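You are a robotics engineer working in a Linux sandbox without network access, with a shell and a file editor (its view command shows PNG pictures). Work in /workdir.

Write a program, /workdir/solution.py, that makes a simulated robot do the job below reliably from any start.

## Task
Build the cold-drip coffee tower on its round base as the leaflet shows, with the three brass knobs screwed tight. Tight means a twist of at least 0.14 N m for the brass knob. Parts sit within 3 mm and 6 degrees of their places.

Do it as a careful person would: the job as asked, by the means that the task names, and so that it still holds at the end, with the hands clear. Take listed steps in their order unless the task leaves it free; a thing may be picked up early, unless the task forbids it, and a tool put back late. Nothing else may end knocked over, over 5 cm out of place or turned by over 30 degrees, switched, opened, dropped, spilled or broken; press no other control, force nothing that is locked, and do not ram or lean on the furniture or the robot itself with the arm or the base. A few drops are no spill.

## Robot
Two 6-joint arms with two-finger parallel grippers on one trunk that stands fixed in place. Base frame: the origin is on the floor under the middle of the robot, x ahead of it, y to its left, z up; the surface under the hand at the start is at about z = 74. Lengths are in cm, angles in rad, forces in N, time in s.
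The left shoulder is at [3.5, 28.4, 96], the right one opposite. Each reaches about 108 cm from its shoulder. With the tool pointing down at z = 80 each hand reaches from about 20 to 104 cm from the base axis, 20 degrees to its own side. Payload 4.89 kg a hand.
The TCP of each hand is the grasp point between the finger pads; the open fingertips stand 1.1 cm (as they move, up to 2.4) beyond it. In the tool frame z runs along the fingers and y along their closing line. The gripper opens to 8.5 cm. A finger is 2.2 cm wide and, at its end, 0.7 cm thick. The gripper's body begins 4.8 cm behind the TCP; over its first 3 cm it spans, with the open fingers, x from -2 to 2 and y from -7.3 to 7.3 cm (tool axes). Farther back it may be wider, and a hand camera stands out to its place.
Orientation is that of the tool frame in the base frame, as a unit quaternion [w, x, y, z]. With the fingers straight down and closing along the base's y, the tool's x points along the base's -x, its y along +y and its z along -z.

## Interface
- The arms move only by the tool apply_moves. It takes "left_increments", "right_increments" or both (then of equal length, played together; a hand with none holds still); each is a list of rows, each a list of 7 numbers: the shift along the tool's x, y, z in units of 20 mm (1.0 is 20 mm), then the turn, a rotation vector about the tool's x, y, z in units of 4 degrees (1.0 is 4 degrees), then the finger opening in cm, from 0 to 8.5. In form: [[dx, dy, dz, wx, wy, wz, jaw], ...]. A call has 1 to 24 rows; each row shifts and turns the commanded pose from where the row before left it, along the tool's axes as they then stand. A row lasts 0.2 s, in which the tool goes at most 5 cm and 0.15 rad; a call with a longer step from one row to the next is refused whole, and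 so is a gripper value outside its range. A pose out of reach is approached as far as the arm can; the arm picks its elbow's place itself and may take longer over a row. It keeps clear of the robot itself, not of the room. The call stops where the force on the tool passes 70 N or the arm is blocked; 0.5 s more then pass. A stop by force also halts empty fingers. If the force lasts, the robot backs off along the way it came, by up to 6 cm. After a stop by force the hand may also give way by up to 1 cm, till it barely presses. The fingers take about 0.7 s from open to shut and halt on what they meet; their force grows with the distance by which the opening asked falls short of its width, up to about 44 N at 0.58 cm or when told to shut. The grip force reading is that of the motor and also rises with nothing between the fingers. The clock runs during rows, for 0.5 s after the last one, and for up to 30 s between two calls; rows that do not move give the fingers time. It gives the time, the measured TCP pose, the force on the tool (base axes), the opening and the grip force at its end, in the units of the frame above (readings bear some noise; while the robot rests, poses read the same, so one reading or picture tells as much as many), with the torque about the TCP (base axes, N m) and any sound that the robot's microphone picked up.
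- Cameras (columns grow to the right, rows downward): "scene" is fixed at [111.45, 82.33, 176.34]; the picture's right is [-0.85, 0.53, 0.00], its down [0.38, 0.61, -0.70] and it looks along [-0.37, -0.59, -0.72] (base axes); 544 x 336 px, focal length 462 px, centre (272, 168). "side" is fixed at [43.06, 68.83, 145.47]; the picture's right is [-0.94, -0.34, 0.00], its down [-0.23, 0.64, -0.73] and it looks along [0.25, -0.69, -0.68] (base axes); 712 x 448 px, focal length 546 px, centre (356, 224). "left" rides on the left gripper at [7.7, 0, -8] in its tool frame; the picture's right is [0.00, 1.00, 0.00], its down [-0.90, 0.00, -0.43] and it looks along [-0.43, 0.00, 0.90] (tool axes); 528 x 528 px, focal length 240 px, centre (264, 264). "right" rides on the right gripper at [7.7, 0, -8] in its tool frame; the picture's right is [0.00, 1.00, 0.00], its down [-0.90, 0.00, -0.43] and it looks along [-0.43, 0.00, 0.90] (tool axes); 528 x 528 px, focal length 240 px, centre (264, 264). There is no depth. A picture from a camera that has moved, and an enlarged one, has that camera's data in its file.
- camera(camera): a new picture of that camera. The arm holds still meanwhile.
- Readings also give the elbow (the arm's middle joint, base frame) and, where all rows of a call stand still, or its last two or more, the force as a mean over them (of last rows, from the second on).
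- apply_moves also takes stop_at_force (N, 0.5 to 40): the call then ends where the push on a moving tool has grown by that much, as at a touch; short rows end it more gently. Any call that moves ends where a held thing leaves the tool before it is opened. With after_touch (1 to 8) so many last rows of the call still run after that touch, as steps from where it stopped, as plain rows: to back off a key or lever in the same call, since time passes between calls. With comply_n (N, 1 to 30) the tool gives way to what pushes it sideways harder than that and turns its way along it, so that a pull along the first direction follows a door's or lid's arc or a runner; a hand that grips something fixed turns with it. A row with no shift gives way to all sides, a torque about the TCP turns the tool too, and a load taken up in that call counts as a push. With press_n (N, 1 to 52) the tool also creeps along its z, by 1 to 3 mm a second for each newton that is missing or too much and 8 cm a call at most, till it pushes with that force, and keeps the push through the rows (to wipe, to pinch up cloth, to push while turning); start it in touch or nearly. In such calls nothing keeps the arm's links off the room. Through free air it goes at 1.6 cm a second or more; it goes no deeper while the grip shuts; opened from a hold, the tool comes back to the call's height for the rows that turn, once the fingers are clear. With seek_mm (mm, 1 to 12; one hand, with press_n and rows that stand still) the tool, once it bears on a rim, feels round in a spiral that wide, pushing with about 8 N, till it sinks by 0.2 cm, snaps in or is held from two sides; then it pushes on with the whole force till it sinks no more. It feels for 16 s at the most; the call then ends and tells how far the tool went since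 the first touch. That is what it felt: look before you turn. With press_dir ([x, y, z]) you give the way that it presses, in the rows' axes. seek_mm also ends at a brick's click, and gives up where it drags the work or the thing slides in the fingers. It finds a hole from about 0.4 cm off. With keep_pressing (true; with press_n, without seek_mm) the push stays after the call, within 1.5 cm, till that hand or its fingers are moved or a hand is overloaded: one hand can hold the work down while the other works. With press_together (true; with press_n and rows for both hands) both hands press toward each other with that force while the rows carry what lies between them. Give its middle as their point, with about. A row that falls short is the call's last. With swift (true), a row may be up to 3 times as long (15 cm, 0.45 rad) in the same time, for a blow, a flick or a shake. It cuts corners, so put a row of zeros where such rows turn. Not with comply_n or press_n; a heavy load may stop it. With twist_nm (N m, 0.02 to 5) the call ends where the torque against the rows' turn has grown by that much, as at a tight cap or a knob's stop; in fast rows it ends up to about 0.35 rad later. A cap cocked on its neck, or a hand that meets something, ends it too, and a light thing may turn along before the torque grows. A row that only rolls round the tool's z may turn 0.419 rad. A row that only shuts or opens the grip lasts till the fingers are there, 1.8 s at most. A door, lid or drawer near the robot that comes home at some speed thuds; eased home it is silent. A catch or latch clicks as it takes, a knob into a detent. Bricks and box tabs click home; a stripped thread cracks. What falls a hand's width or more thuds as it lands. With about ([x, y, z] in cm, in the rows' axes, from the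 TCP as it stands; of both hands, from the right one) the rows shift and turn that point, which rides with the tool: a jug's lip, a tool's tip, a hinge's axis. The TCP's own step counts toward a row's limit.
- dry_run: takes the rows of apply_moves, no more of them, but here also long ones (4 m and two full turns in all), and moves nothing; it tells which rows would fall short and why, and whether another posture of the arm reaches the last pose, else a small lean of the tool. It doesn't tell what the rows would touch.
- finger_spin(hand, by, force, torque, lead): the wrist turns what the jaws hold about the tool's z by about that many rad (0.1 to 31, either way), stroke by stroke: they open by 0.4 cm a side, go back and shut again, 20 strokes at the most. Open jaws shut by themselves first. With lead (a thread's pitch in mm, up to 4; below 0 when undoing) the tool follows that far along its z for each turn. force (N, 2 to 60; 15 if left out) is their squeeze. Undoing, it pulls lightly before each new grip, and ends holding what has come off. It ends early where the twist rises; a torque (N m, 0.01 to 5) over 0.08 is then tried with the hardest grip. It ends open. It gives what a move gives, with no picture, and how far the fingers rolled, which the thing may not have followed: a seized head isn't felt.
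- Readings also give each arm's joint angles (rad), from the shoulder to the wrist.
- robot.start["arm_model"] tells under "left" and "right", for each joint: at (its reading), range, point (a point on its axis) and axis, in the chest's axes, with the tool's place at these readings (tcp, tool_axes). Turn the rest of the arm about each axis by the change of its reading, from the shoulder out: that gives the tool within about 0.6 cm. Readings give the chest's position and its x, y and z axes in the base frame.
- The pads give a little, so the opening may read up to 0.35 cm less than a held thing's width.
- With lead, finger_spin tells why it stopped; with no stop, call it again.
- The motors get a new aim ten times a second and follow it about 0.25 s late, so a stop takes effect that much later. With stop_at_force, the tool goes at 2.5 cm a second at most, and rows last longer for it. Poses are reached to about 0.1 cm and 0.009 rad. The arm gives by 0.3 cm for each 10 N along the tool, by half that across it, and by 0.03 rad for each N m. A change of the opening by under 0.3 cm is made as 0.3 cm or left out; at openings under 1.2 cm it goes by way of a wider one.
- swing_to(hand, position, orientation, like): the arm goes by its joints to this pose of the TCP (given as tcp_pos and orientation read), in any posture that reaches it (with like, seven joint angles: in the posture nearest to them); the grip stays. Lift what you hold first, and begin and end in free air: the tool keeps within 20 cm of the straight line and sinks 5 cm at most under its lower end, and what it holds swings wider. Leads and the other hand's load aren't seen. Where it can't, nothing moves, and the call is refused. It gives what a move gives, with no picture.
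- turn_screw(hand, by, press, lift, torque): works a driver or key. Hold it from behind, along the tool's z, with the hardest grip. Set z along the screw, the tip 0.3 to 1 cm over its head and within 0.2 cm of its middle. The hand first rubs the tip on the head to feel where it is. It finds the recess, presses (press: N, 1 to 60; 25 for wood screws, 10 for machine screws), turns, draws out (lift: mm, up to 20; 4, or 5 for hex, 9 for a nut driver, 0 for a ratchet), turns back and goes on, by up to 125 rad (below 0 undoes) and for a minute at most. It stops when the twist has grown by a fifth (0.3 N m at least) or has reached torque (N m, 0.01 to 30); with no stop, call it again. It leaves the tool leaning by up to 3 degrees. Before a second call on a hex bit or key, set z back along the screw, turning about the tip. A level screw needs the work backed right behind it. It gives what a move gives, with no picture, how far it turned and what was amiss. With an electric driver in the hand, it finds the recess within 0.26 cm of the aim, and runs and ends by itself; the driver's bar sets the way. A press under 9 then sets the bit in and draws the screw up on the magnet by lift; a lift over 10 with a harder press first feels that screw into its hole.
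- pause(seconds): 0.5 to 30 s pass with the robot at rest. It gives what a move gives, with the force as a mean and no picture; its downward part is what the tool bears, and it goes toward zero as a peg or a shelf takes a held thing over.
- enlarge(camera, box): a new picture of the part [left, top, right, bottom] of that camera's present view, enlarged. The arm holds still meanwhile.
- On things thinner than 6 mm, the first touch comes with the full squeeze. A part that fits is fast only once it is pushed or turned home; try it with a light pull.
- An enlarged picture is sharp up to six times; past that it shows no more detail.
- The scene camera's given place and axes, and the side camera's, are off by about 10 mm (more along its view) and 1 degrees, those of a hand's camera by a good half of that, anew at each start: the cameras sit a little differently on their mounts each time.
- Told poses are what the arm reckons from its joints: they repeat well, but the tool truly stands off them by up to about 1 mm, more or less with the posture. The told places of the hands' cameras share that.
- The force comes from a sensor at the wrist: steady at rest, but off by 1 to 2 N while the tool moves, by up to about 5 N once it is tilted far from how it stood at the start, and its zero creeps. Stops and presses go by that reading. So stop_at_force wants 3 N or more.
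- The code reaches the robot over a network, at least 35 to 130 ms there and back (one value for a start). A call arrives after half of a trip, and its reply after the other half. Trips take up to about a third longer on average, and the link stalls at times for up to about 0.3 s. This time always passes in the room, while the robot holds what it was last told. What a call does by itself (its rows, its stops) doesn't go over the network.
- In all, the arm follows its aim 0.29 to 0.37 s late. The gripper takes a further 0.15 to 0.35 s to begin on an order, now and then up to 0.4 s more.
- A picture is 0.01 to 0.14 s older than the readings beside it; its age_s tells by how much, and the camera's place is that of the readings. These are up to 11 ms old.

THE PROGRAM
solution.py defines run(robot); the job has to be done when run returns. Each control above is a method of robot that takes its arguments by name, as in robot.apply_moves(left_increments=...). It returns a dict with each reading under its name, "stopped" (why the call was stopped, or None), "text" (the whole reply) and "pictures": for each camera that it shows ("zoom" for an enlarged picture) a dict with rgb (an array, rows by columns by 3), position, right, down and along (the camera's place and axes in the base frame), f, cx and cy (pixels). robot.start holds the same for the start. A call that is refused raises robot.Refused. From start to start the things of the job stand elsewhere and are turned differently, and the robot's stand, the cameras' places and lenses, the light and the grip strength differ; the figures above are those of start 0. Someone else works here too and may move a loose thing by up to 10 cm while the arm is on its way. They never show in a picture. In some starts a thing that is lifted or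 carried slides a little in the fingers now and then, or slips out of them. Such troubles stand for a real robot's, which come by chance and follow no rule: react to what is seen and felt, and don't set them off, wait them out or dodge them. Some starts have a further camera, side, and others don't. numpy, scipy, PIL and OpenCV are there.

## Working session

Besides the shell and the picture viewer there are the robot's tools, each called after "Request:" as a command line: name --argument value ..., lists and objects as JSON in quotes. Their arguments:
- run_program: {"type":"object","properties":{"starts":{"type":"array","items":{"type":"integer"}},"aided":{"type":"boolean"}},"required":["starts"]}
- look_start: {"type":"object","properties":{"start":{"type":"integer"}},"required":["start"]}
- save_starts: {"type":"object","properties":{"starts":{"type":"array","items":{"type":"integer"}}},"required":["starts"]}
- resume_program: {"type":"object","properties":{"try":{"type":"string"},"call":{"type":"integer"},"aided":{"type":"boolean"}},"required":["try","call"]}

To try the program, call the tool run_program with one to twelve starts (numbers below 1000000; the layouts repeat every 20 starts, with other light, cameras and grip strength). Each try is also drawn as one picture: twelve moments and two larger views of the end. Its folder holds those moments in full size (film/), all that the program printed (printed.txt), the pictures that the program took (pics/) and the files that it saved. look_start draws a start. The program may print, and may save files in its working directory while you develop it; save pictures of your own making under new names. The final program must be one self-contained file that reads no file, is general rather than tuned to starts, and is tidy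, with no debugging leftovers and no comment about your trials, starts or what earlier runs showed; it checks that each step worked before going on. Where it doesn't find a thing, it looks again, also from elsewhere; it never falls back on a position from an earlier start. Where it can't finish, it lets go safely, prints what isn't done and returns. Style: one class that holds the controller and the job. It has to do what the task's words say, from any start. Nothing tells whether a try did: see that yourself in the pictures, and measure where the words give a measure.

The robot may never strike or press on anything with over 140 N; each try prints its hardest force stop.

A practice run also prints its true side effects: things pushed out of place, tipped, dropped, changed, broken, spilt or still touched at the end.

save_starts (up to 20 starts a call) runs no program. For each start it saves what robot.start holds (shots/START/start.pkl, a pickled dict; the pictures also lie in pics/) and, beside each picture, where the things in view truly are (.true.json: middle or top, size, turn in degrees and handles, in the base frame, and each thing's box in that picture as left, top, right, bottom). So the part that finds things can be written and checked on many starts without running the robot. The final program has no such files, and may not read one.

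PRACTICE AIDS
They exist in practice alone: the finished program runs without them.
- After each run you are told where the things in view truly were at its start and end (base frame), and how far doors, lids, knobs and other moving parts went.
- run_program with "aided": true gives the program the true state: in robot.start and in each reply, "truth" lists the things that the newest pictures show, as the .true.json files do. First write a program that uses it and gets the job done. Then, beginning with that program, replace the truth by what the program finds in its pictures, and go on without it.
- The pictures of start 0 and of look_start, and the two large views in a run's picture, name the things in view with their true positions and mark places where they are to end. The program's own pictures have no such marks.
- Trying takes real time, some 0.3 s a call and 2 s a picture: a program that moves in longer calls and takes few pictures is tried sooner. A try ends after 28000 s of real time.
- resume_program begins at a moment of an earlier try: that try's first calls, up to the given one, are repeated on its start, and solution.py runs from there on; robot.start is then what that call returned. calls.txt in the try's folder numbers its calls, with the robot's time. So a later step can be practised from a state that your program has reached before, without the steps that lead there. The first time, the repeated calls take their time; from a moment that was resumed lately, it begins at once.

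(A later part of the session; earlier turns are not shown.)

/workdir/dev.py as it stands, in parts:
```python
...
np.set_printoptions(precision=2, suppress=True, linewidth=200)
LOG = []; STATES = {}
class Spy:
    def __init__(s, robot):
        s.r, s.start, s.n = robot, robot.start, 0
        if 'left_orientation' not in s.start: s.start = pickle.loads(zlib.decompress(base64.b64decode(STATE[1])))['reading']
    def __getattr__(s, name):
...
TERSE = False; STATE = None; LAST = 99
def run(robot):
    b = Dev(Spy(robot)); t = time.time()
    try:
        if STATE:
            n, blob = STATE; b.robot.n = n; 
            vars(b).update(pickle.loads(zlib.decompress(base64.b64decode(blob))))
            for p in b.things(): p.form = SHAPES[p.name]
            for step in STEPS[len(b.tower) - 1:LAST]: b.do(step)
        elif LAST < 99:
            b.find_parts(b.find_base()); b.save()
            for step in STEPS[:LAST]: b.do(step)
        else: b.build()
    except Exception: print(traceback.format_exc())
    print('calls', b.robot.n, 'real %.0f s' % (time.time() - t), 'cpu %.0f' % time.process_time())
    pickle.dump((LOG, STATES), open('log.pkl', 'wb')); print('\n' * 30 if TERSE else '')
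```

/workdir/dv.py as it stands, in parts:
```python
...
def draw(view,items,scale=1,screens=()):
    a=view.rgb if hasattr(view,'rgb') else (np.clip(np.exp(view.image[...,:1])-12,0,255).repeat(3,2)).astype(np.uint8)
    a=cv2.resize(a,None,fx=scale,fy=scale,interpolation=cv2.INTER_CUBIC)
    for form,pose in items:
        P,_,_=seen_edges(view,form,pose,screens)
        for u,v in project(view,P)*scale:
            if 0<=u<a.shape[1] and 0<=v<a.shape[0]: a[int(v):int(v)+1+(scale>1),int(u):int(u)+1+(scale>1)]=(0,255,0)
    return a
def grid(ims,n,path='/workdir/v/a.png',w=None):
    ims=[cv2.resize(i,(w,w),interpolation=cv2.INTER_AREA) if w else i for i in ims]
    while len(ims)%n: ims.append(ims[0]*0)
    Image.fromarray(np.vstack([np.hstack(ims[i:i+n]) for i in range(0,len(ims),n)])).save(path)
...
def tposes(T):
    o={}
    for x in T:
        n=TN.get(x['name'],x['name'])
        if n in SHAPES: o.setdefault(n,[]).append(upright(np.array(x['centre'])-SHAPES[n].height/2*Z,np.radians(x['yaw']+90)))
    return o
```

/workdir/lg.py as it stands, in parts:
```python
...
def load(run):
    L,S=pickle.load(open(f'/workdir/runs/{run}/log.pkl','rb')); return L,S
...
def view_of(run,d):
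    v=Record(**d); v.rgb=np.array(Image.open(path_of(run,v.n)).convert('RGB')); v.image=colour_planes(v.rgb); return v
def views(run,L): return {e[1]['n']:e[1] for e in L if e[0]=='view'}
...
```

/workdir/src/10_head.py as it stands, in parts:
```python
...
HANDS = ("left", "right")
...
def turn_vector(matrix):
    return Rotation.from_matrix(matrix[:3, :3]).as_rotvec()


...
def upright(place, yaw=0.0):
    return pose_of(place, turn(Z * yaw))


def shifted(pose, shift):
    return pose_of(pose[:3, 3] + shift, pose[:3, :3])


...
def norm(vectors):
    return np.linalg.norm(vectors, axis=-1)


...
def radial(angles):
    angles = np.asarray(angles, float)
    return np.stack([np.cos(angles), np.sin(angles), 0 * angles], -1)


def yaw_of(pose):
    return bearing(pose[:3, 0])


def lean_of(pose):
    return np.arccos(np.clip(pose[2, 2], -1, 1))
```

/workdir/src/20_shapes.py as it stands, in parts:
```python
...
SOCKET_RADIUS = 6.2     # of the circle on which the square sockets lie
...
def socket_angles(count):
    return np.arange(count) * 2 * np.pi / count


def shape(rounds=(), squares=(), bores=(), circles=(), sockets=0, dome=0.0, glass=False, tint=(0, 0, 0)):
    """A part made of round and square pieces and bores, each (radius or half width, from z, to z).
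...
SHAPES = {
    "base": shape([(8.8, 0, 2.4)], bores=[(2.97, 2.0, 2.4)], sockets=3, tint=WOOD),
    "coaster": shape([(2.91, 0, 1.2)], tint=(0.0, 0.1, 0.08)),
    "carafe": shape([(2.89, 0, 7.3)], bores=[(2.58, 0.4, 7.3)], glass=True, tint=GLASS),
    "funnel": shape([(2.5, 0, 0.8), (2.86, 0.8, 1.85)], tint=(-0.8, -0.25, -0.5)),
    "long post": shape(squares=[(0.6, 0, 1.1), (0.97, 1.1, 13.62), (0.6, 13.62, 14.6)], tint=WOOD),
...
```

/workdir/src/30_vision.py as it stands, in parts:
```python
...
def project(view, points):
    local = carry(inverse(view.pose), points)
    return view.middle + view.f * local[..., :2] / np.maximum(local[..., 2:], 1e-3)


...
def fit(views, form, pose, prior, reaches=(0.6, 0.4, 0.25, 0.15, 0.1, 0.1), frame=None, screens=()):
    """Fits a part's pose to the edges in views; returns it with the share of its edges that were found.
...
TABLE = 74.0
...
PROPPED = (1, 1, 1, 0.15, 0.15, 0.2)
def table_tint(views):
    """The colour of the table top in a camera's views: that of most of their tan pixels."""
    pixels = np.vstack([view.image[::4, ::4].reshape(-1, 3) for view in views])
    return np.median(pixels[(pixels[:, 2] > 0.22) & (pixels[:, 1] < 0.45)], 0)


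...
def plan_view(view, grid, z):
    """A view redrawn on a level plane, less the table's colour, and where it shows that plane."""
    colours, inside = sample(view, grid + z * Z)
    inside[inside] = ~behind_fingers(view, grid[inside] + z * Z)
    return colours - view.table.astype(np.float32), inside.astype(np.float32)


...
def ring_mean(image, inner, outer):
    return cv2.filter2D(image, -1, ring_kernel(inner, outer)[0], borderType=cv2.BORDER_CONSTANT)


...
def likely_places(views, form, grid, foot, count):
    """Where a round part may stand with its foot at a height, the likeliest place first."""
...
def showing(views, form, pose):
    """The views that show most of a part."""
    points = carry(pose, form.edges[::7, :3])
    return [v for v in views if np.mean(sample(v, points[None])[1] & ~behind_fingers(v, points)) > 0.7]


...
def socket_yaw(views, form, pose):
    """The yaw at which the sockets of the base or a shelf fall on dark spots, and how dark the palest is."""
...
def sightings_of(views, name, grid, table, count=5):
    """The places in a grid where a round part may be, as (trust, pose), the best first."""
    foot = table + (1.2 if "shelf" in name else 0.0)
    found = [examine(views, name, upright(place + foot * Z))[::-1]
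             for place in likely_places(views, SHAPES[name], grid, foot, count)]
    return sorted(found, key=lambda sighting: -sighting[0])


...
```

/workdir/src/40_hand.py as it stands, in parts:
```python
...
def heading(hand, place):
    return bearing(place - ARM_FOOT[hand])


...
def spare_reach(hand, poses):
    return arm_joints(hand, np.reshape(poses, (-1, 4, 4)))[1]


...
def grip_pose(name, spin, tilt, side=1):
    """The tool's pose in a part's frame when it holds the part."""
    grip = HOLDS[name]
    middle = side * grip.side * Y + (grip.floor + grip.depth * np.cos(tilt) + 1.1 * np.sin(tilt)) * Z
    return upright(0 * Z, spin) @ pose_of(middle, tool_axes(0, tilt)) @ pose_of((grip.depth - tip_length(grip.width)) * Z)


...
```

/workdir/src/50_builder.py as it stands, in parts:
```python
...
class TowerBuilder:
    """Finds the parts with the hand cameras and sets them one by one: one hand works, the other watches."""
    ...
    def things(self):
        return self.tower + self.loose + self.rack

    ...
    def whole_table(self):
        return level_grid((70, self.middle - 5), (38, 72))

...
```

```bash
cd /workdir; for i in 0 1 2 3 4 5 6 7 8 9; do echo == $i; grep -v '^$' runs/014_start26$i/printed.txt | cut -c1-700; done
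```

```text
== 0
calib left [72.43 -3.4  74.  ] 0.80
calib right [72.43 -3.35 74.  ] 0.77
identify [3, 5, 7, 9, 11, 13] long [62.9 22.1]0.70 long [60.6 16.5]0.69 long [65.2 27.6]0.67 short[57.3 24.3]0.67 short[55.1 18.8]0.66 short[59.6 29.9]0.63 middl[87.2 33.1]0.63 showe[ 56.3 -45.4]0.58 top s[ 84.4 -24.1]0.54 funne[ 56.3 -18. ]0.53 coast[86.2  7.4]0.52 flask[ 68.2 -40. ]0.49 baske[ 65.5 -48.7]0.40 knob[56.  -0.7]0.40 caraf[ 64.6 -21.1]0.37 knob[ 59.  -11.1]0.35 valve[64.  32.6]0.33 brew [ 63.7 -29.2]0.33 MISSING ['knob', 'flask'] [('knob', array([76., 12.]), np.float64(0.29)), ('knob', array([77., 12.]), np.float64(0.22)), ('flask', array([ 88., -39.]), np.float64(0.18))]
identify [34, 36] knob[76.6 11.9]0.79 MISSING ['flask'] [('flask', array([80.,  8.]), np.float64(0.05)), ('flask', array([82., 11.]), np.float64(0.05)), ('flask', array([80., 13.]), np.float64(0.04))]
identify [40, 42] flask[ 88.3 -38.7]0.54 MISSING [] []
calls 42 real 159 s cpu 26
== 1
calib left [66.45 -1.86 74.  ] 0.79
calib right [66.38 -1.94 74.  ] 0.82
identify [3, 5, 7, 9, 11, 13] top s[ 75.1 -30.1]0.70 long [62.4 26.1]0.63 short[56.6 27.4]0.62 long [63.7 32. ]0.62 showe[ 62.3 -41. ]0.62 funne[ 45.3 -11.3]0.59 middl[76.3 26.2]0.59 short[57.8 33.2]0.55 baske[ 42.9 -23.7]0.54 long [61.2 20.3]0.54 flask[ 46.2 -46. ]0.51 coast[83.5  6. ]0.51 brew [ 52.3 -25. ]0.47 knob[77.6 -6.1]0.45 knob[68.1 12.7]0.44 caraf[51.8 -2.9]0.42 flask[ 47.5 -33.1]0.38 knob[83.8 -5.3]0.37 short[55.4 21. ]0.32 MISSING ['valve stem'] [('valve stem', array([62., 37.]), np.float64(0.27))]
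identify [34, 36]  MISSING ['valve stem'] []
identify [39, 41, 43, 45, 47, 49]  MISSING ['valve stem'] []
identify [52, 54, 56, 58, 60, 62]  MISSING ['valve stem'] [('valve stem', array([62., 37.]), np.float64(0.25))]
identify [65, 67]  MISSING ['valve stem'] [('valve stem', array([53., 31.]), np.float64(0.24))]
calls 67 real 217 s cpu 42
== 2
calib left [67.55 10.7  74.  ] 0.83
calib right [67.41 10.8  74.  ] 0.78
identify [3, 5, 7, 9, 11, 13] middl[77.6 42.7]0.74 short[54.7 31.8]0.67 long [60.6 33.1]0.63 funne[54.8 -7.6]0.63 long [59.3 38.9]0.61 long [61.8 27.2]0.58 showe[ 62.1 -15.7]0.53 baske[ 58.2 -36.3]0.52 top s[ 90.4 -18.4]0.50 flask[ 77.1 -29.6]0.48 short[55.8 26. ]0.46 caraf[54.2  0.7]0.44 coast[85.3 -0.8]0.43 knob[48.  31.3]0.38 flask[ 67.8 -34.3]0.33 brew [70.9 -6.6]0.31 MISSING ['short post', 'knob', 'knob', 'valve stem'] [('short post', array([54., 38.]), np.float64(0.28)), ('knob', array([81., 16.]), np.float64(0.26)), ('valve stem', array([56., 42.]), np.float64(0.24))]
identify [34, 36] short[53.5 37.7]0.79 valve[54.8 41.9]0.38 MISSING ['knob', 'knob'] [('knob', array([62., 46.]), np.float64(0.12))]
identify [38, 40] knob[80.9 15.6]0.76 knob[87.7  9.8]0.35 MISSING [] []
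calls 40 real 154 s cpu 29
== 3
calib left [72.36 -2.24 74.  ] 0.82
calib right [72.4  -2.23 74.  ] 0.72
identify [3, 5, 7, 9, 11, 13] funne[ 71.5 -36.1]0.65 long [61.4 26.9]0.60 short[55.5 25.9]0.60 middl[79.5 31. ]0.55 short[57.5 14. ]0.54 short[56.4 19.9]0.52 long [62.4 21. ]0.52 long [63.4 15. ]0.52 top s[ 86.  -22.8]0.51 coast[91.6  7.5]0.46 showe[ 81.1 -50.9]0.44 knob[ 57.7 -11.5]0.43 knob[54.9  6.3]0.42 flask[ 72.8 -51.9]0.41 knob[ 62.8 -16.5]0.37 baske[ 61.4 -37.9]0.35 valve[57.9 30.4]0.34 MISSING ['carafe', 'brew cylinder', 'flask'] [('brew cylinder', array([ 62., -24.]), np.float64(0.29)), ('carafe', array([ 70., -20.]), np.float64(0.25)), ('flask', array([ 89., -41.]), np.float64(0.16))]
identify [34, 36] caraf[ 70.5 -20.2]0.61 brew [ 62.  -23.8]0.58 MISSING ['flask'] [('flask', array([ 65., -20.]), np.float64(0.06))]
identify [38, 40] flask[ 89.2 -41. ]0.56 MISSING [] []
calls 40 real 147 s cpu 28
== 4
calib left [71.87 16.99 74.  ] 0.89
calib right [71.89 17.05 74.  ] 0.87
identify [3, 5, 7, 9, 11, 13] short[51.  44.1]0.68 short[53.9 32.4]0.64 coast[69.5 32.2]0.60 short[52.5 38.3]0.60 flask[ 68.7 -32.3]0.55 long [58.3 39.6]0.53 long [59.7 33.8]0.53 middl[75.3 50.8]0.51 top s[88.3 -6. ]0.51 showe[ 80.6 -25.6]0.50 long [56.9 45.5]0.50 funne[59.3  6.9]0.49 baske[ 60. -12.]0.48 knob[54.4 14.9]0.48 caraf[62.2 -3.4]0.45 valve[53.  48.8]0.36 knob[72.1 -2.8]0.34 flask[ 66.6 -18.2]0.33 brew [ 82.1 -34.7]0.33 MISSING ['knob'] [('knob', array([76., 32.]), np.float64(0.27)), ('knob', array([55., 53.]), np.float64(0.12))]
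identify [35, 37] knob[75.7 32.3]0.70 MISSING [] []
calls 37 real 125 s cpu 24
== 5
calib left [58.22 -3.7  74.  ] 0.87
calib right [58.22 -3.65 74.  ] 0.81
identify [3, 5, 7, 9, 11, 13] short[47.9 22.5]0.78 long [54.1 16.7]0.78 short[48.1 16.5]0.77 middl[75.7 20.4]0.73 long [53.9 22.7]0.70 short[47.7 28.5]0.68 flask[ 51.1 -56.5]0.67 funne[ 49.1 -18.8]0.67 long [53.7 28.7]0.67 knob[45.3  0.9]0.53 top s[ 77.3 -26.4]0.51 knob[45.8  9.5]0.49 showe[ 59.7 -57. ]0.49 coast[81.5 -5.6]0.49 knob[ 55.7 -19.1]0.47 valve[50.6 32.8]0.44 baske[ 45.6 -36.1]0.39 brew [ 55.1 -27.8]0.37 caraf[ 64.5 -41.9]0.35 flask[ 54.3 -44.9]0.30 MISSING [] []
calls 32 real 123 s cpu 24
== 6
calib left [ 68.2  -17.45  74.  ] 0.84
calib right [ 68.17 -17.41  74.  ] 0.81
identify [3, 5, 7, 9, 11, 13] long [65.3  2.5]0.63 top s[ 76.1 -45.6]0.60 showe[ 48.8 -40.9]0.58 funne[ 48.8 -31.2]0.56 short[59.8 14.8]0.55 long [65.7 14.5]0.55 short[59.3  2.8]0.53 long [65.5  8.6]0.51 middl[88.8  5.4]0.49 knob[ 51.  -14.1]0.49 short[59.5  8.8]0.48 caraf[ 57.2 -33. ]0.44 coast[ 85.2 -16.5]0.44 baske[ 64.9 -63.4]0.42 brew [ 56.  -43.3]0.40 knob[ 78.5 -31.8]0.37 knob[ 54.6 -10.5]0.36 valve[63.  18.7]0.36 flask[ 58.  -53.2]0.35 flask[ 40.3 -53.3]0.33 MISSING [] []
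calls 32 real 139 s cpu 26
== 7
calib left [74.43  3.6  74.  ] 0.77
calib right [74.49  3.61 74.  ] 0.80
identify [3, 5, 7, 9, 11, 13] long [62.7 25.3]0.74 short[55.8 20.3]0.66 long [61.8 19.4]0.66 long [63.7 31.2]0.66 short[56.8 26.2]0.64 middl[87.4 27. ]0.56 top s[ 80.7 -36.8]0.55 funne[ 56.7 -12. ]0.50 baske[ 55.8 -32.1]0.44 caraf[ 54.  -22.9]0.43 knob[61.3  5.2]0.43 knob[55.3  6.5]0.43 flask[ 68.7 -13.1]0.40 brew [56.7 -2.8]0.40 showe[ 63.2 -40.7]0.38 coast[94.3 19.1]0.37 short[58.1 31.8]0.32 knob[ 75.5 -15.4]0.31 MISSING ['flask', 'valve stem'] [('valve stem', array([62., 35.]), np.float64(0.29)), ('flask', array([ 64., -23.]), np.float64(0.28)), ('flask', array([ 46., -52.]), np.float64(0.08))]
identify [34, 36] valve[61.6 35.8]0.47 MISSING ['flask'] [('flask', array([45., 44.]), np.float64(0.1)), ('flask', array([45., 41.]), np.float64(0.07)), ('flask', array([45., 37.]), np.float64(0.07))]
identify [41, 43] flask[ 64.1 -23.2]0.57 MISSING [] []
calls 43 real 161 s cpu 28
== 8
calib left [76.54 -5.17 74.  ] 0.79
calib right [76.55 -5.08 74.  ] 0.81
identify [3, 5, 7, 9, 11, 13] showe[ 59.5 -51.4]0.73 long [72.6 26. ]0.71 top s[ 78.5 -34. ]0.70 short[66.9 24.2]0.69 long [70.7 31.7]0.64 long [74.4 20.3]0.63 funne[ 51.9 -37.3]0.62 short[65.1 29.9]0.62 short[68.8 18.5]0.58 baske[ 53.5 -17.2]0.57 flask[ 74.  -45.1]0.53 knob[54.6 -9.8]0.52 caraf[ 63.  -18.6]0.51 knob[57.6 -2.2]0.46 brew [ 61.8 -26.6]0.38 flask[ 60.6 -37.6]0.38 valve[66.7 34.8]0.35 MISSING ['coaster', 'middle shelf', 'knob'] [('knob', array([ 88., -12.]), np.float64(0.21)), ('coaster', array([83., 59.]), np.float64(0.17)), ('knob', array([ 87., -12.]), np.float64(0.16))]
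identify [34, 36] knob[ 88.  -12.2]0.66 MISSING ['coaster', 'middle shelf'] [('coaster', array([ 83., -15.]), np.float64(0.16)), ('coaster', array([89., -8.]), np.float64(0.1)), ('coaster', array([ 91., -15.]), np.float64(0.09))]
identify [39, 41]  MISSING ['coaster', 'middle shelf'] [('coaster', array([79., 59.]), np.float64(0.18)), ('coaster', array([80., 64.]), np.float64(0.17)), ('coaster', array([83., 60.]), np.float64(0.11))]
identify [46, 48]  MISSING ['coaster', 'middle shelf'] [('coaster', array([101., -59.]), np.float64(0.12)), ('coaster', array([107., -53.]), np.float64(0.1)), ('coaster', array([ 92., -65.]), np.float64(0.09))]
identify [51, 53]  MISSING ['coaster', 'middle shelf'] [('coaster', array([79., 59.]), np.float64(0.14)), ('coaster', array([83., 63.]), np.float64(0.11)), ('coaster', array([79., 64.]), np.float64(0.1))]
identify [58, 60]  MISSING ['coaster', 'middle shelf'] [('coaster', array([ 81., -45.]), np.float64(0.11)), ('coaster', array([ 80., -48.]), np.float64(0.07)), ('coaster', array([ 79., -52.]), np.float64(0.06))]
identify [63, 65] middl[90.6 15.6]0.92 MISSING ['coaster'] [('coaster', array([85., 29.]), np.float64(0.15)), ('coaster', array([82., 22.]), np.float64(0.13)), ('coaster', array([85.,  6.]), np.float64(0.11))]
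identify [70, 72]  MISSING ['coaster'] [('coaster', array([ 90., -74.]), np.float64(0.14)), ('coaster', array([ 96., -75.]), np.float64(0.1)), ('coaster', array([ 99., -75.]), np.float64(0.1))]
   #84 apply_ {} z124.78 F[0.4, -0.8, -0.7] gap8.52  left hand out of reach, approached as far as the arm can: row 6 (row 6: joint 3 at its end (1 is at the shoulder); short by 0.5 cm and 0.0 rad)
identify [75, 77, 79, 81, 83, 85]  MISSING ['coaster'] [('coaster', array([79., 59.]), np.float64(0.14)), ('coaster', array([ 99., -59.]), np.float64(0.11)), ('coaster', array([ 81., -45.]), np.float64(0.09))]
identify [89, 91]  MISSING ['coaster'] [('coaster', array([79., 59.]), np.float64(0.15)), ('coaster', array([83., 60.]), np.float64(0.11)), ('coaster', array([79., 63.]), np.float64(0.11))]
identify [96, 98]  MISSING ['coaster'] [('coaster', array([101., -59.]), np.float64(0.12)), ('coaster', array([107., -53.]), np.float64(0.09)), ('coaster', array([ 92., -65.]), np.float64(0.08))]
identify [100, 102]  MISSING ['coaster'] [('coaster', array([ 81., -45.]), np.float64(0.11)), ('coaster', array([ 80., -48.]), np.float64(0.06)), ('coaster', array([ 85., -43.]), np.float64(0.06))]
identify [104, 106]  MISSING ['coaster'] [('coaster', array([ 91., -68.]), np.float64(0.12)), ('coaster', array([ 93., -73.]), np.float64(0.11)), ('coaster', array([ 96., -75.]), np.float64(0.1))]
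identify [110, 112, 114, 116, 118, 120]  MISSING ['coaster'] [('coaster', array([80., 59.]), np.float64(0.16)), ('coaster', array([83., 60.]), np.float64(0.13)), ('coaster', array([ 80., -45.]), np.float64(0.11))]
identify [123, 125]  MISSING ['coaster'] [('coaster', array([79., 59.]), np.float64(0.13)), ('coaster', array([88., 59.]), np.float64(0.12)), ('coaster', array([79., 64.]), np.float64(0.11))]
identify [127, 129]  MISSING ['coaster'] [('coaster', array([79., 59.]), np.float64(0.16)), ('coaster', array([80., 64.]), np.float64(0.15)), ('coaster', array([83., 63.]), np.float64(0.11))]
identify [134, 136]  MISSING ['coaster'] [('coaster', array([ 81., -45.]), np.float64(0.1)), ('coaster', array([ 80., -48.]), np.float64(0.07)), ('coaster', array([ 85., -43.]), np.float64(0.07))]
calls 136 real 302 s cpu 35
== 9
calib left [68.32  7.62 74.  ] 0.86
calib right [68.29  7.67 74.  ] 0.89
identify [3, 5, 7, 9, 11, 13] short[56.8 32. ]0.67 long [62.5 25.7]0.67 funne[ 53.4 -14.9]0.67 middl[76.6 43.4]0.66 flask[ 54.7 -37.2]0.65 short[56.5 26. ]0.64 long [62.8 31.7]0.64 showe[ 50.9 -26.3]0.60 short[57.2 38. ]0.60 long [63.2 37.7]0.59 top s[ 85.5 -20.7]0.48 coast[87.  -6.7]0.42 baske[ 66.1 -40. ]0.38 knob[54.3  9.4]0.37 brew [ 57.5 -45.4]0.37 valve[60.5 42. ]0.37 caraf[67.7 -8. ]0.31 MISSING ['knob', 'knob', 'flask'] [('knob', array([80., -4.]), np.float64(0.29)), ('flask', array([ 59., -26.]), np.float64(0.28)), ('knob', array([88.,  4.]), np.float64(0.19))]
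identify [34, 36] knob[80.2 -3.7]0.78 MISSING ['knob', 'flask'] [('flask', array([83., -1.]), np.float64(0.05)), ('flask', array([78., -9.]), np.float64(0.03)), ('flask', array([76., -6.]), np.float64(0.03))]
identify [38, 40] flask[ 59.3 -25.8]0.55 MISSING ['knob'] [('knob', array([ 60., -22.]), np.float64(0.05)), ('knob', array([ 62., -22.]), np.float64(0.03))]
identify [42, 44] knob[87.9  4.4]0.71 MISSING [] []
calls 44 real 148 s cpu 27
```

```bash
cd /workdir; python3 lg.py 014_start268 63 65 && python3 -c "
from PIL import Image
a=Image.open('/workdir/v/a.png'); b=Image.open('/workdir/shots/8/pics/000_scene.png') if 0 else None
print(a.size)"; ls shots/8 shots/8/pics
```

```text
(1056, 528)
shots/8:
pics
start.pkl

shots/8/pics:
000_left.json
000_left.png
000_left.true.json
000_right.json
000_right.png
000_right.true.json
000_scene.json
000_scene.png
000_scene.true.json
000_side.json
000_side.png
000_side.true.json
```

View /workdir/v/a.png

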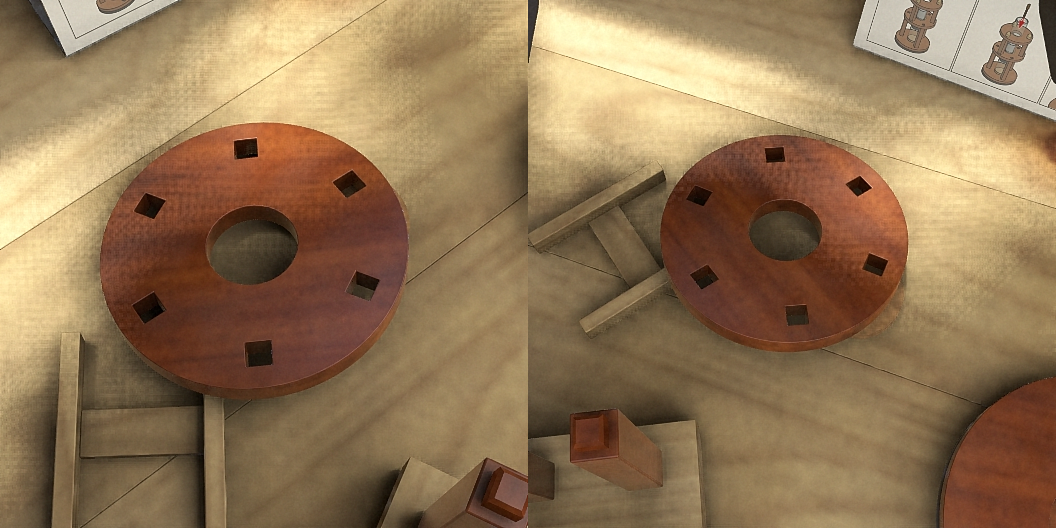

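```bash
cd /workdir
python3 - <<'E'
p='/workdir/dev.py'; s=open(p).read()
s=s.replace("LOG = []; STATES = {}\n","""LOG = []; STATES = {}
_print = print
def print(*a):
    with open('log.txt', 'a') as f: _print(*a, file=f)
""")
s=s.replace("; print('\\n' * 30 if TERSE else '')","")
s=s.replace("    except Exception: print(traceback.format_exc())","    except Exception: print(traceback.format_exc()); _print(traceback.format_exc()[-150:])")
open(p,'w').write(s)
E
cat > off.py <<'E'
from lg import *
import lg, dv
exec(open('/workdir/src/50_builder.py').read(), vars(dv))
from dv import *
def state(run,n=None):
    L,S=load(run); n=max(S) if n is None else n
    b=TowerBuilder.__new__(TowerBuilder); vars(b).update(pickle.loads(S[n]))
    for p in b.things(): p.form=SHAPES[p.name]
    return b,L
def getviews(run,L,ns,b):
    V=views(run,L); out=[]
    for n in ns:
        v=view_of(run,V[n]); v.pose=v.told@b.mount[v.hand]; v.table=b.table_tint[v.hand]; out.append(v)
    return out
E
cat > /tmp/t.py <<'E'
import sys; sys.path.insert(0,'/workdir')
from off import *
run='014_start268'; b,L=state(run); vs=getviews(run,L,[3,5,7,9,11,13],b)
g=b.whole_table()
print(likely_places(vs,SHAPES['middle shelf'],g,TABLE+1.2,6))
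r=sightings_of(vs,'middle shelf',g,TABLE,6)
for t,p in r: print(round(t,2),p[:3,3],np.degrees(lean_of(p)))
grid([draw(v,[(SHAPES['middle shelf'],r[0][1])])[::-1,::-1] for v in vs],3)
E
python3 /tmp/t.py
```

```text
[array([90.  , 15.67,  0.  ]), array([ 78.25, -33.83,   0.  ]), array([77.  , -4.33,  0.  ]), array([75.  , -6.58,  0.  ]), array([73.75, -3.83,  0.  ]), array([ 75.25, -33.33,   0.  ])]
0.24 [ 78.47 -33.96  75.41] 10.369375943593647
0.1 [90.34 15.65 74.97] 5.198348655255665
0.08 [76.21 -4.41 76.14] 9.310736867900317
0.06 [73.52 -4.05 75.13] 1.6439165095211894
0.06 [75.35 -5.87 74.62] 4.8072481120080806
0.05 [ 75.43 -33.33  75.23] 3.3017959145573545
```

View /workdir/v/a.png

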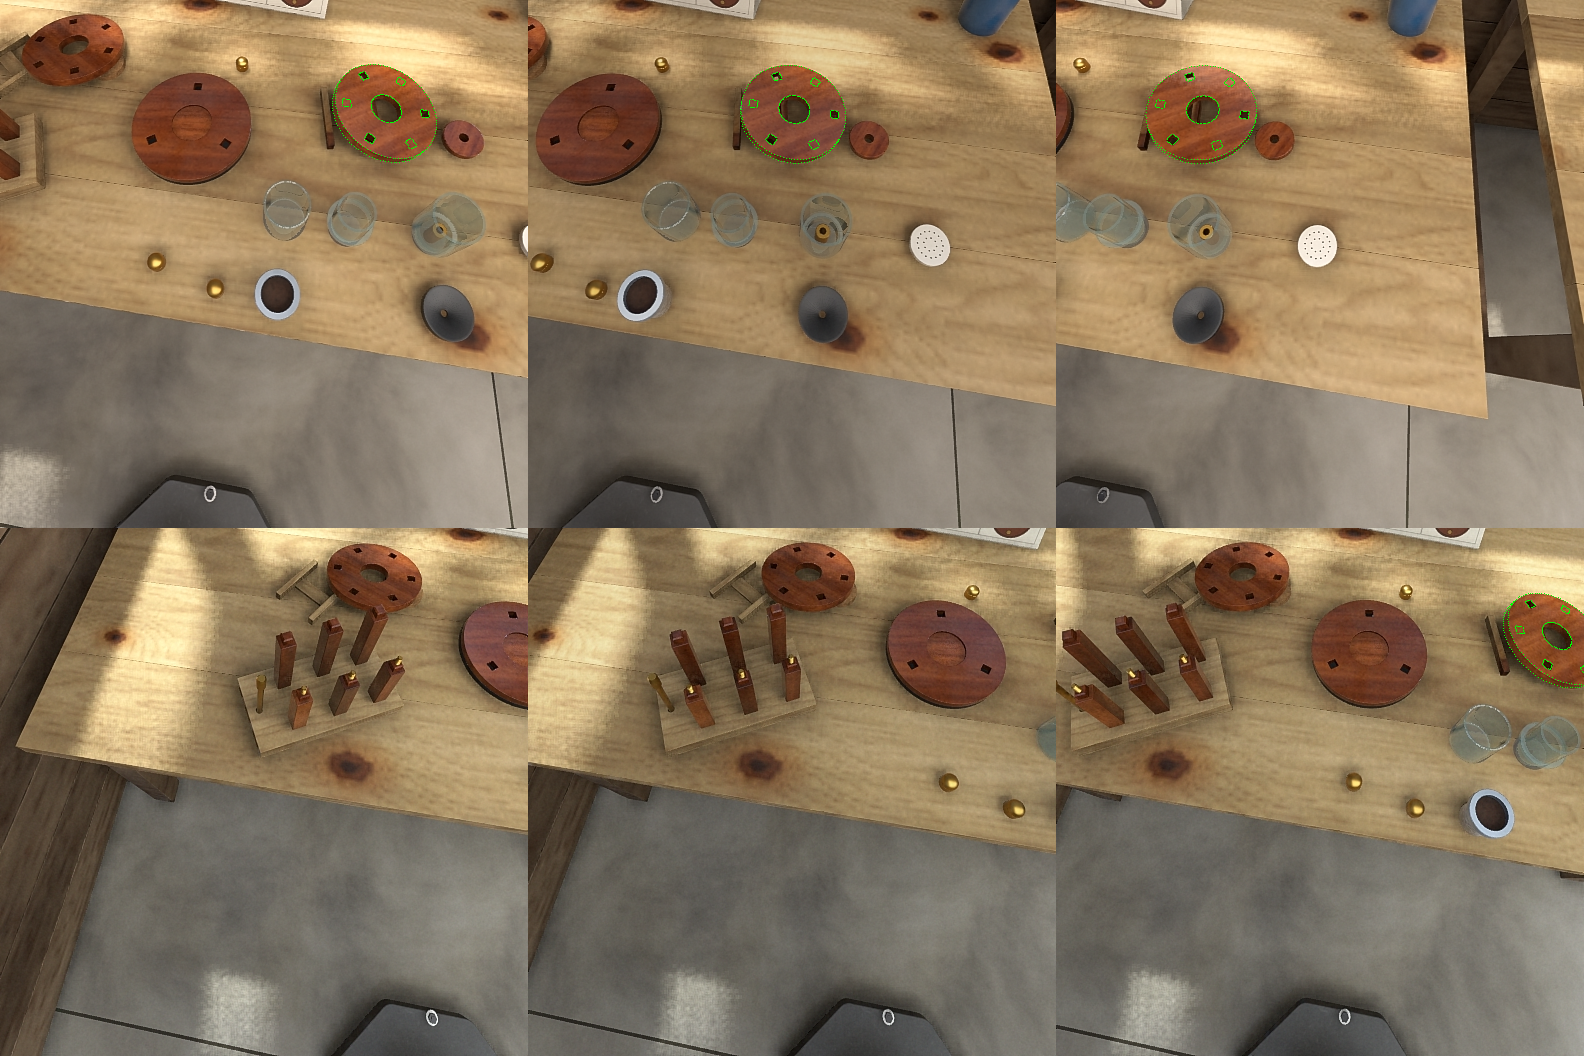

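```bash
cd /workdir; cat > /tmp/t.py <<'E'
import sys; sys.path.insert(0,'/workdir')
from off import *
run='014_start268'; b,L=state(run); vs=getviews(run,L,[3,5,7,9,11,13],b)
form=SHAPES['middle shelf']; pose=upright((90,15.67,75.2)); vs=showing(vs,form,pose); print([v.n for v in vs])
plain = shape(form.rounds, bores=form.bores)
pose, q = fit(vs, plain, pose, PROPPED, (1.0, 0.8, 0.6, 0.4, 0.3)); print(pose[:3,3],turn_vector(pose),q)
ims=[]
def crop(v,f,p):
    a=draw(v,[(f,p)],3); u,w=(project(v,p[:3,3])*3).astype(int); a=np.pad(a,((200,200),(200,200),(0,0))); return a[w:w+400,u:u+400][::-1,::-1]
ims+=[crop(v,plain,pose) for v in vs]
for _ in range(2):
    print(socket_yaw(vs, form, pose))
    pose = pose @ upright(0 * Z, socket_yaw(vs, form, pose)[0])
    pose, q = fit(vs, form, pose, PROPPED, (0.6, 0.4, 0.25, 0.15, 0.1)); print(pose[:3,3],turn_vector(pose),q)
ims+=[crop(v,form,pose) for v in vs]
print([p.pose for p in b.loose if p.name=='middle shelf'])
grid(ims,len(vs))
E
python3 /tmp/t.py
```

```text
[3, 9, 11, 13]
[90.27 15.63 75.08] [0.03 0.09 0.  ] 0.29934223296533674
(np.float64(0.3141592653589793), np.float64(-0.05545047918955485))
[90.33 15.64 74.98] [0.04 0.08 0.31] 0.2627754612472551
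(np.float64(0.0), np.float64(-0.07309321562449138))
[90.35 15.64 74.97] [0.05 0.08 0.31] 0.2605770064658015
[array([[ 0.94, -0.3 ,  0.17, 90.58],
       [ 0.31,  0.95, -0.02, 15.64],
       [-0.15,  0.07,  0.99, 75.29],
       [ 0.  ,  0.  ,  0.  ,  1.  ]])]
```

View /workdir/v/a.png

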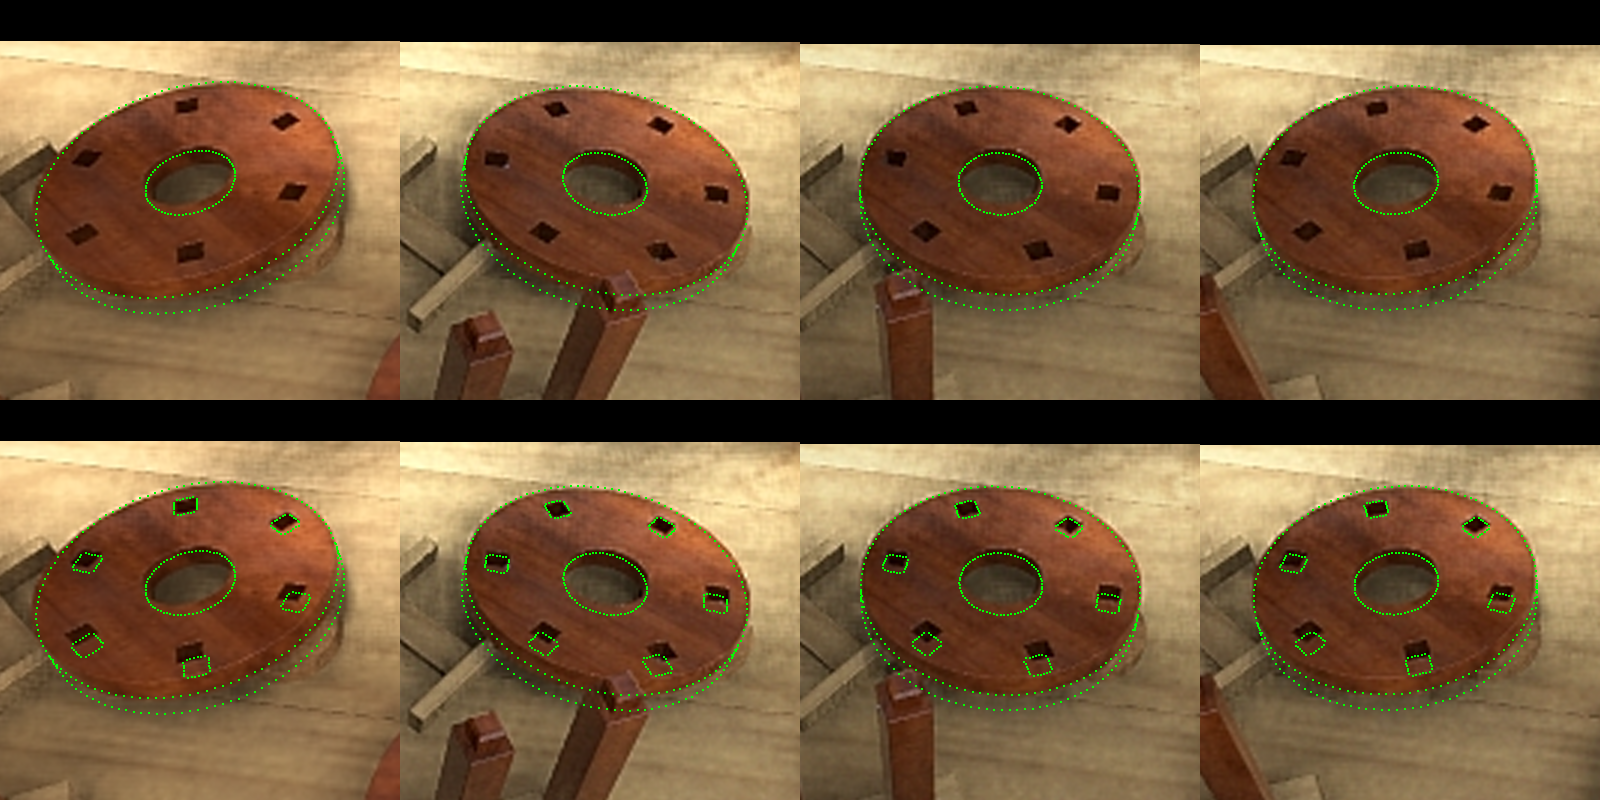

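```bash
cd /workdir; cat > /tmp/t.py <<'E'
import sys; sys.path.insert(0,'/workdir')
from off import *
import json
for s in range(20):
    T=[x for f in glob.glob(f'shots/{s}/pics/*.true.json') for x in (lambda j: j if isinstance(j,list) else j.get('things',j))(json.load(open(f)))]
    P=tposes(T); B=P['base'][0]; out=[]
    for a in socket_angles(3)+np.pi/3:
        k=B@upright(SOCKET_RADIUS*radial(a)+27.2*Z)
        out.append([max(spare_reach(h,shifted(k@grip_pose('knob',0,0),z*Z))[0] for h in HANDS) for z in (0,2.0)])
    st=B@upright(27.2*Z-0.6*Z+0.7*Z)
    sr=[max(spare_reach(h,shifted(upright(st[:3,3])@grip_pose('valve stem',heading(h,st[:3,3]),np.radians(t)),11.3*Z))[0] for h in HANDS) for t in (0,16,32)]
    d={n:(round(float(norm(P[n][0][:2,3]-P[m][0][:2,3])),1),m[:3]) for n in P for m in ('middle shelf','top shelf') if m in P and 'shelf' not in n and norm(P[n][0][:2,3]-P[m][0][:2,3])<8+SHAPES[n].radius+2}
    print(s,B[:2,3],round(np.degrees(yaw_of(B))),np.round(out,1).tolist(),np.round(sr,1),d, 'coaster' in P)
E
python3 /tmp/t.py
```

```text
0 [72.4 -3.4] 0 [[5.5, 4.6], [13.4, 12.4], [8.4, 7.5]] [-3.3  4.1 11.8] {} True
1 [66.4 -1.9] -13 [[9.6, 8.7], [16.2, 15.2], [13.9, 12.9]] [ 0.1  7.4 15.1] {} True
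2 [67.5 10.7] 9 [[16.0, 15.0], [20.0, 18.9], [10.5, 9.6]] [ 2.7 10.  17.6] {} True
3 [72.3 -2.2] 15 [[7.6, 6.7], [13.5, 12.6], [6.6, 5.7]] [-3.7  3.7 11.3] {} True
4 [71.9 17.1] 14 [[14.6, 13.6], [18.8, 17.8], [9.3, 8.3]] [ 1.6  8.9 16.6] {} True
5 [58.2 -3.7] -14 [[14.8, 13.8], [22.7, 21.6], [21.0, 20.0]] [ 5.8 13.  20.7] {} True
6 [ 68.2 -17.4] -15 [[12.4, 11.5], [21.8, 20.7], [17.9, 16.9]] [ 4.3 11.5 19.2] {} True
7 [74.4  3.6] -6 [[6.2, 5.4], [12.3, 11.3], [4.4, 3.6]] [-4.6  2.9 10.5] {'coaster': (10.5, 'mid')} True
8 [76.6 -5.2] -4 [[1.0, 0.1], [10.8, 9.9], [6.0, 5.1]] [-5.5  1.9  9.5] {'coaster': (6.0, 'mid')} True
9 [68.4  7.6] -2 [[13.1, 12.1], [18.5, 17.5], [8.9, 8.0]] [ 1.   8.3 16. ] {} True
10 [61.1 -7.7] 10 [[14.9, 13.9], [24.2, 23.1], [18.3, 17.2]] [ 5.7 12.9 20.6] {} True
11 [68.8 -0.2] -176 [[14.6, 13.6], [5.1, 4.2], [14.8, 13.8]] [-2.2  5.2 12.8] {} True
12 [68.5 -3.8] -3 [[8.1, 7.2], [16.3, 15.3], [12.0, 11.1]] [-0.5  6.9 14.5] {} True
13 [58.4  4.1] -8 [[19.0, 18.0], [24.1, 23.0], [16.5, 15.5]] [ 5.9 13.1 20.7] {} True
14 [ 67.9 -16.2] -4 [[12.7, 11.7], [22.2, 21.1], [16.8, 15.8]] [ 4.1 11.4 19. ] {} True
15 [73.2 -0.4] -6 [[5.6, 4.7], [11.2, 10.3], [7.1, 6.2]] [-5.   2.4 10. ] {} True
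16 [72.9 12. ] 9 [[11.8, 10.9], [16.4, 15.3], [6.7, 5.8]] [-0.6  6.8 14.4] {} True
17 [68.  -2.9] -2 [[9.0, 8.1], [16.3, 15.3], [12.0, 11.0]] [-0.5  6.8 14.5] {} True
18 [73.3 -3.1] 9 [[5.8, 4.9], [13.0, 12.0], [6.7, 5.8]] [-4.   3.4 11. ] {} True
19 [67.1  0.1] -11 [[10.2, 9.3], [16.1, 15.1], [12.3, 11.3]] [-1.2  6.2 13.9] {} True
```

```bash
cd /workdir; cat > /tmp/t.py <<'E'
import sys; sys.path.insert(0,'/workdir')
from off import *
def clutter_map(views, grid):
    odd, seen = 0.0, 0.0
    for view in views:
        colours, inside = plan_view(view, grid, TABLE)
        rough = np.abs(cv2.GaussianBlur(colours[..., 0], (0, 0), 1.0) - cv2.GaussianBlur(colours[..., 0], (0, 0), 3.0))
        odd, seen = odd + inside * ((norm(colours[..., 1:]) > 0.16) | (rough > 0.09)), seen + inside
    return (odd >= 0.6 * seen).astype(np.float32)
ims=[]
for s in (260,262,264,265,268,269):
    run=f'014_start{s}'; b,L=state(run); vs=getviews(run,L,[3,5,7,9,11,13],b); g=b.whole_table()
    c=clutter_map(vs,g); pv=[plan_view(v,g,TABLE) for v in vs]
    m=sum((p[0][...,0]+v.table[0])*p[1] for p,v in zip(pv,vs))/np.maximum(sum(p[1] for p in pv),1)
    a=np.clip(np.exp(m)*1.2,0,255).astype(np.uint8)[...,None].repeat(3,2); a[c>0,0]=255
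    a[ring_mean(c,0,9.5)<0.02,2]=255; a[ring_mean(c,0,4)<0.01,1]=220
    ims.append(a[::-1,::-1])
grid(ims,2)
E
python3 /tmp/t.py
```

```text
(no output)
```

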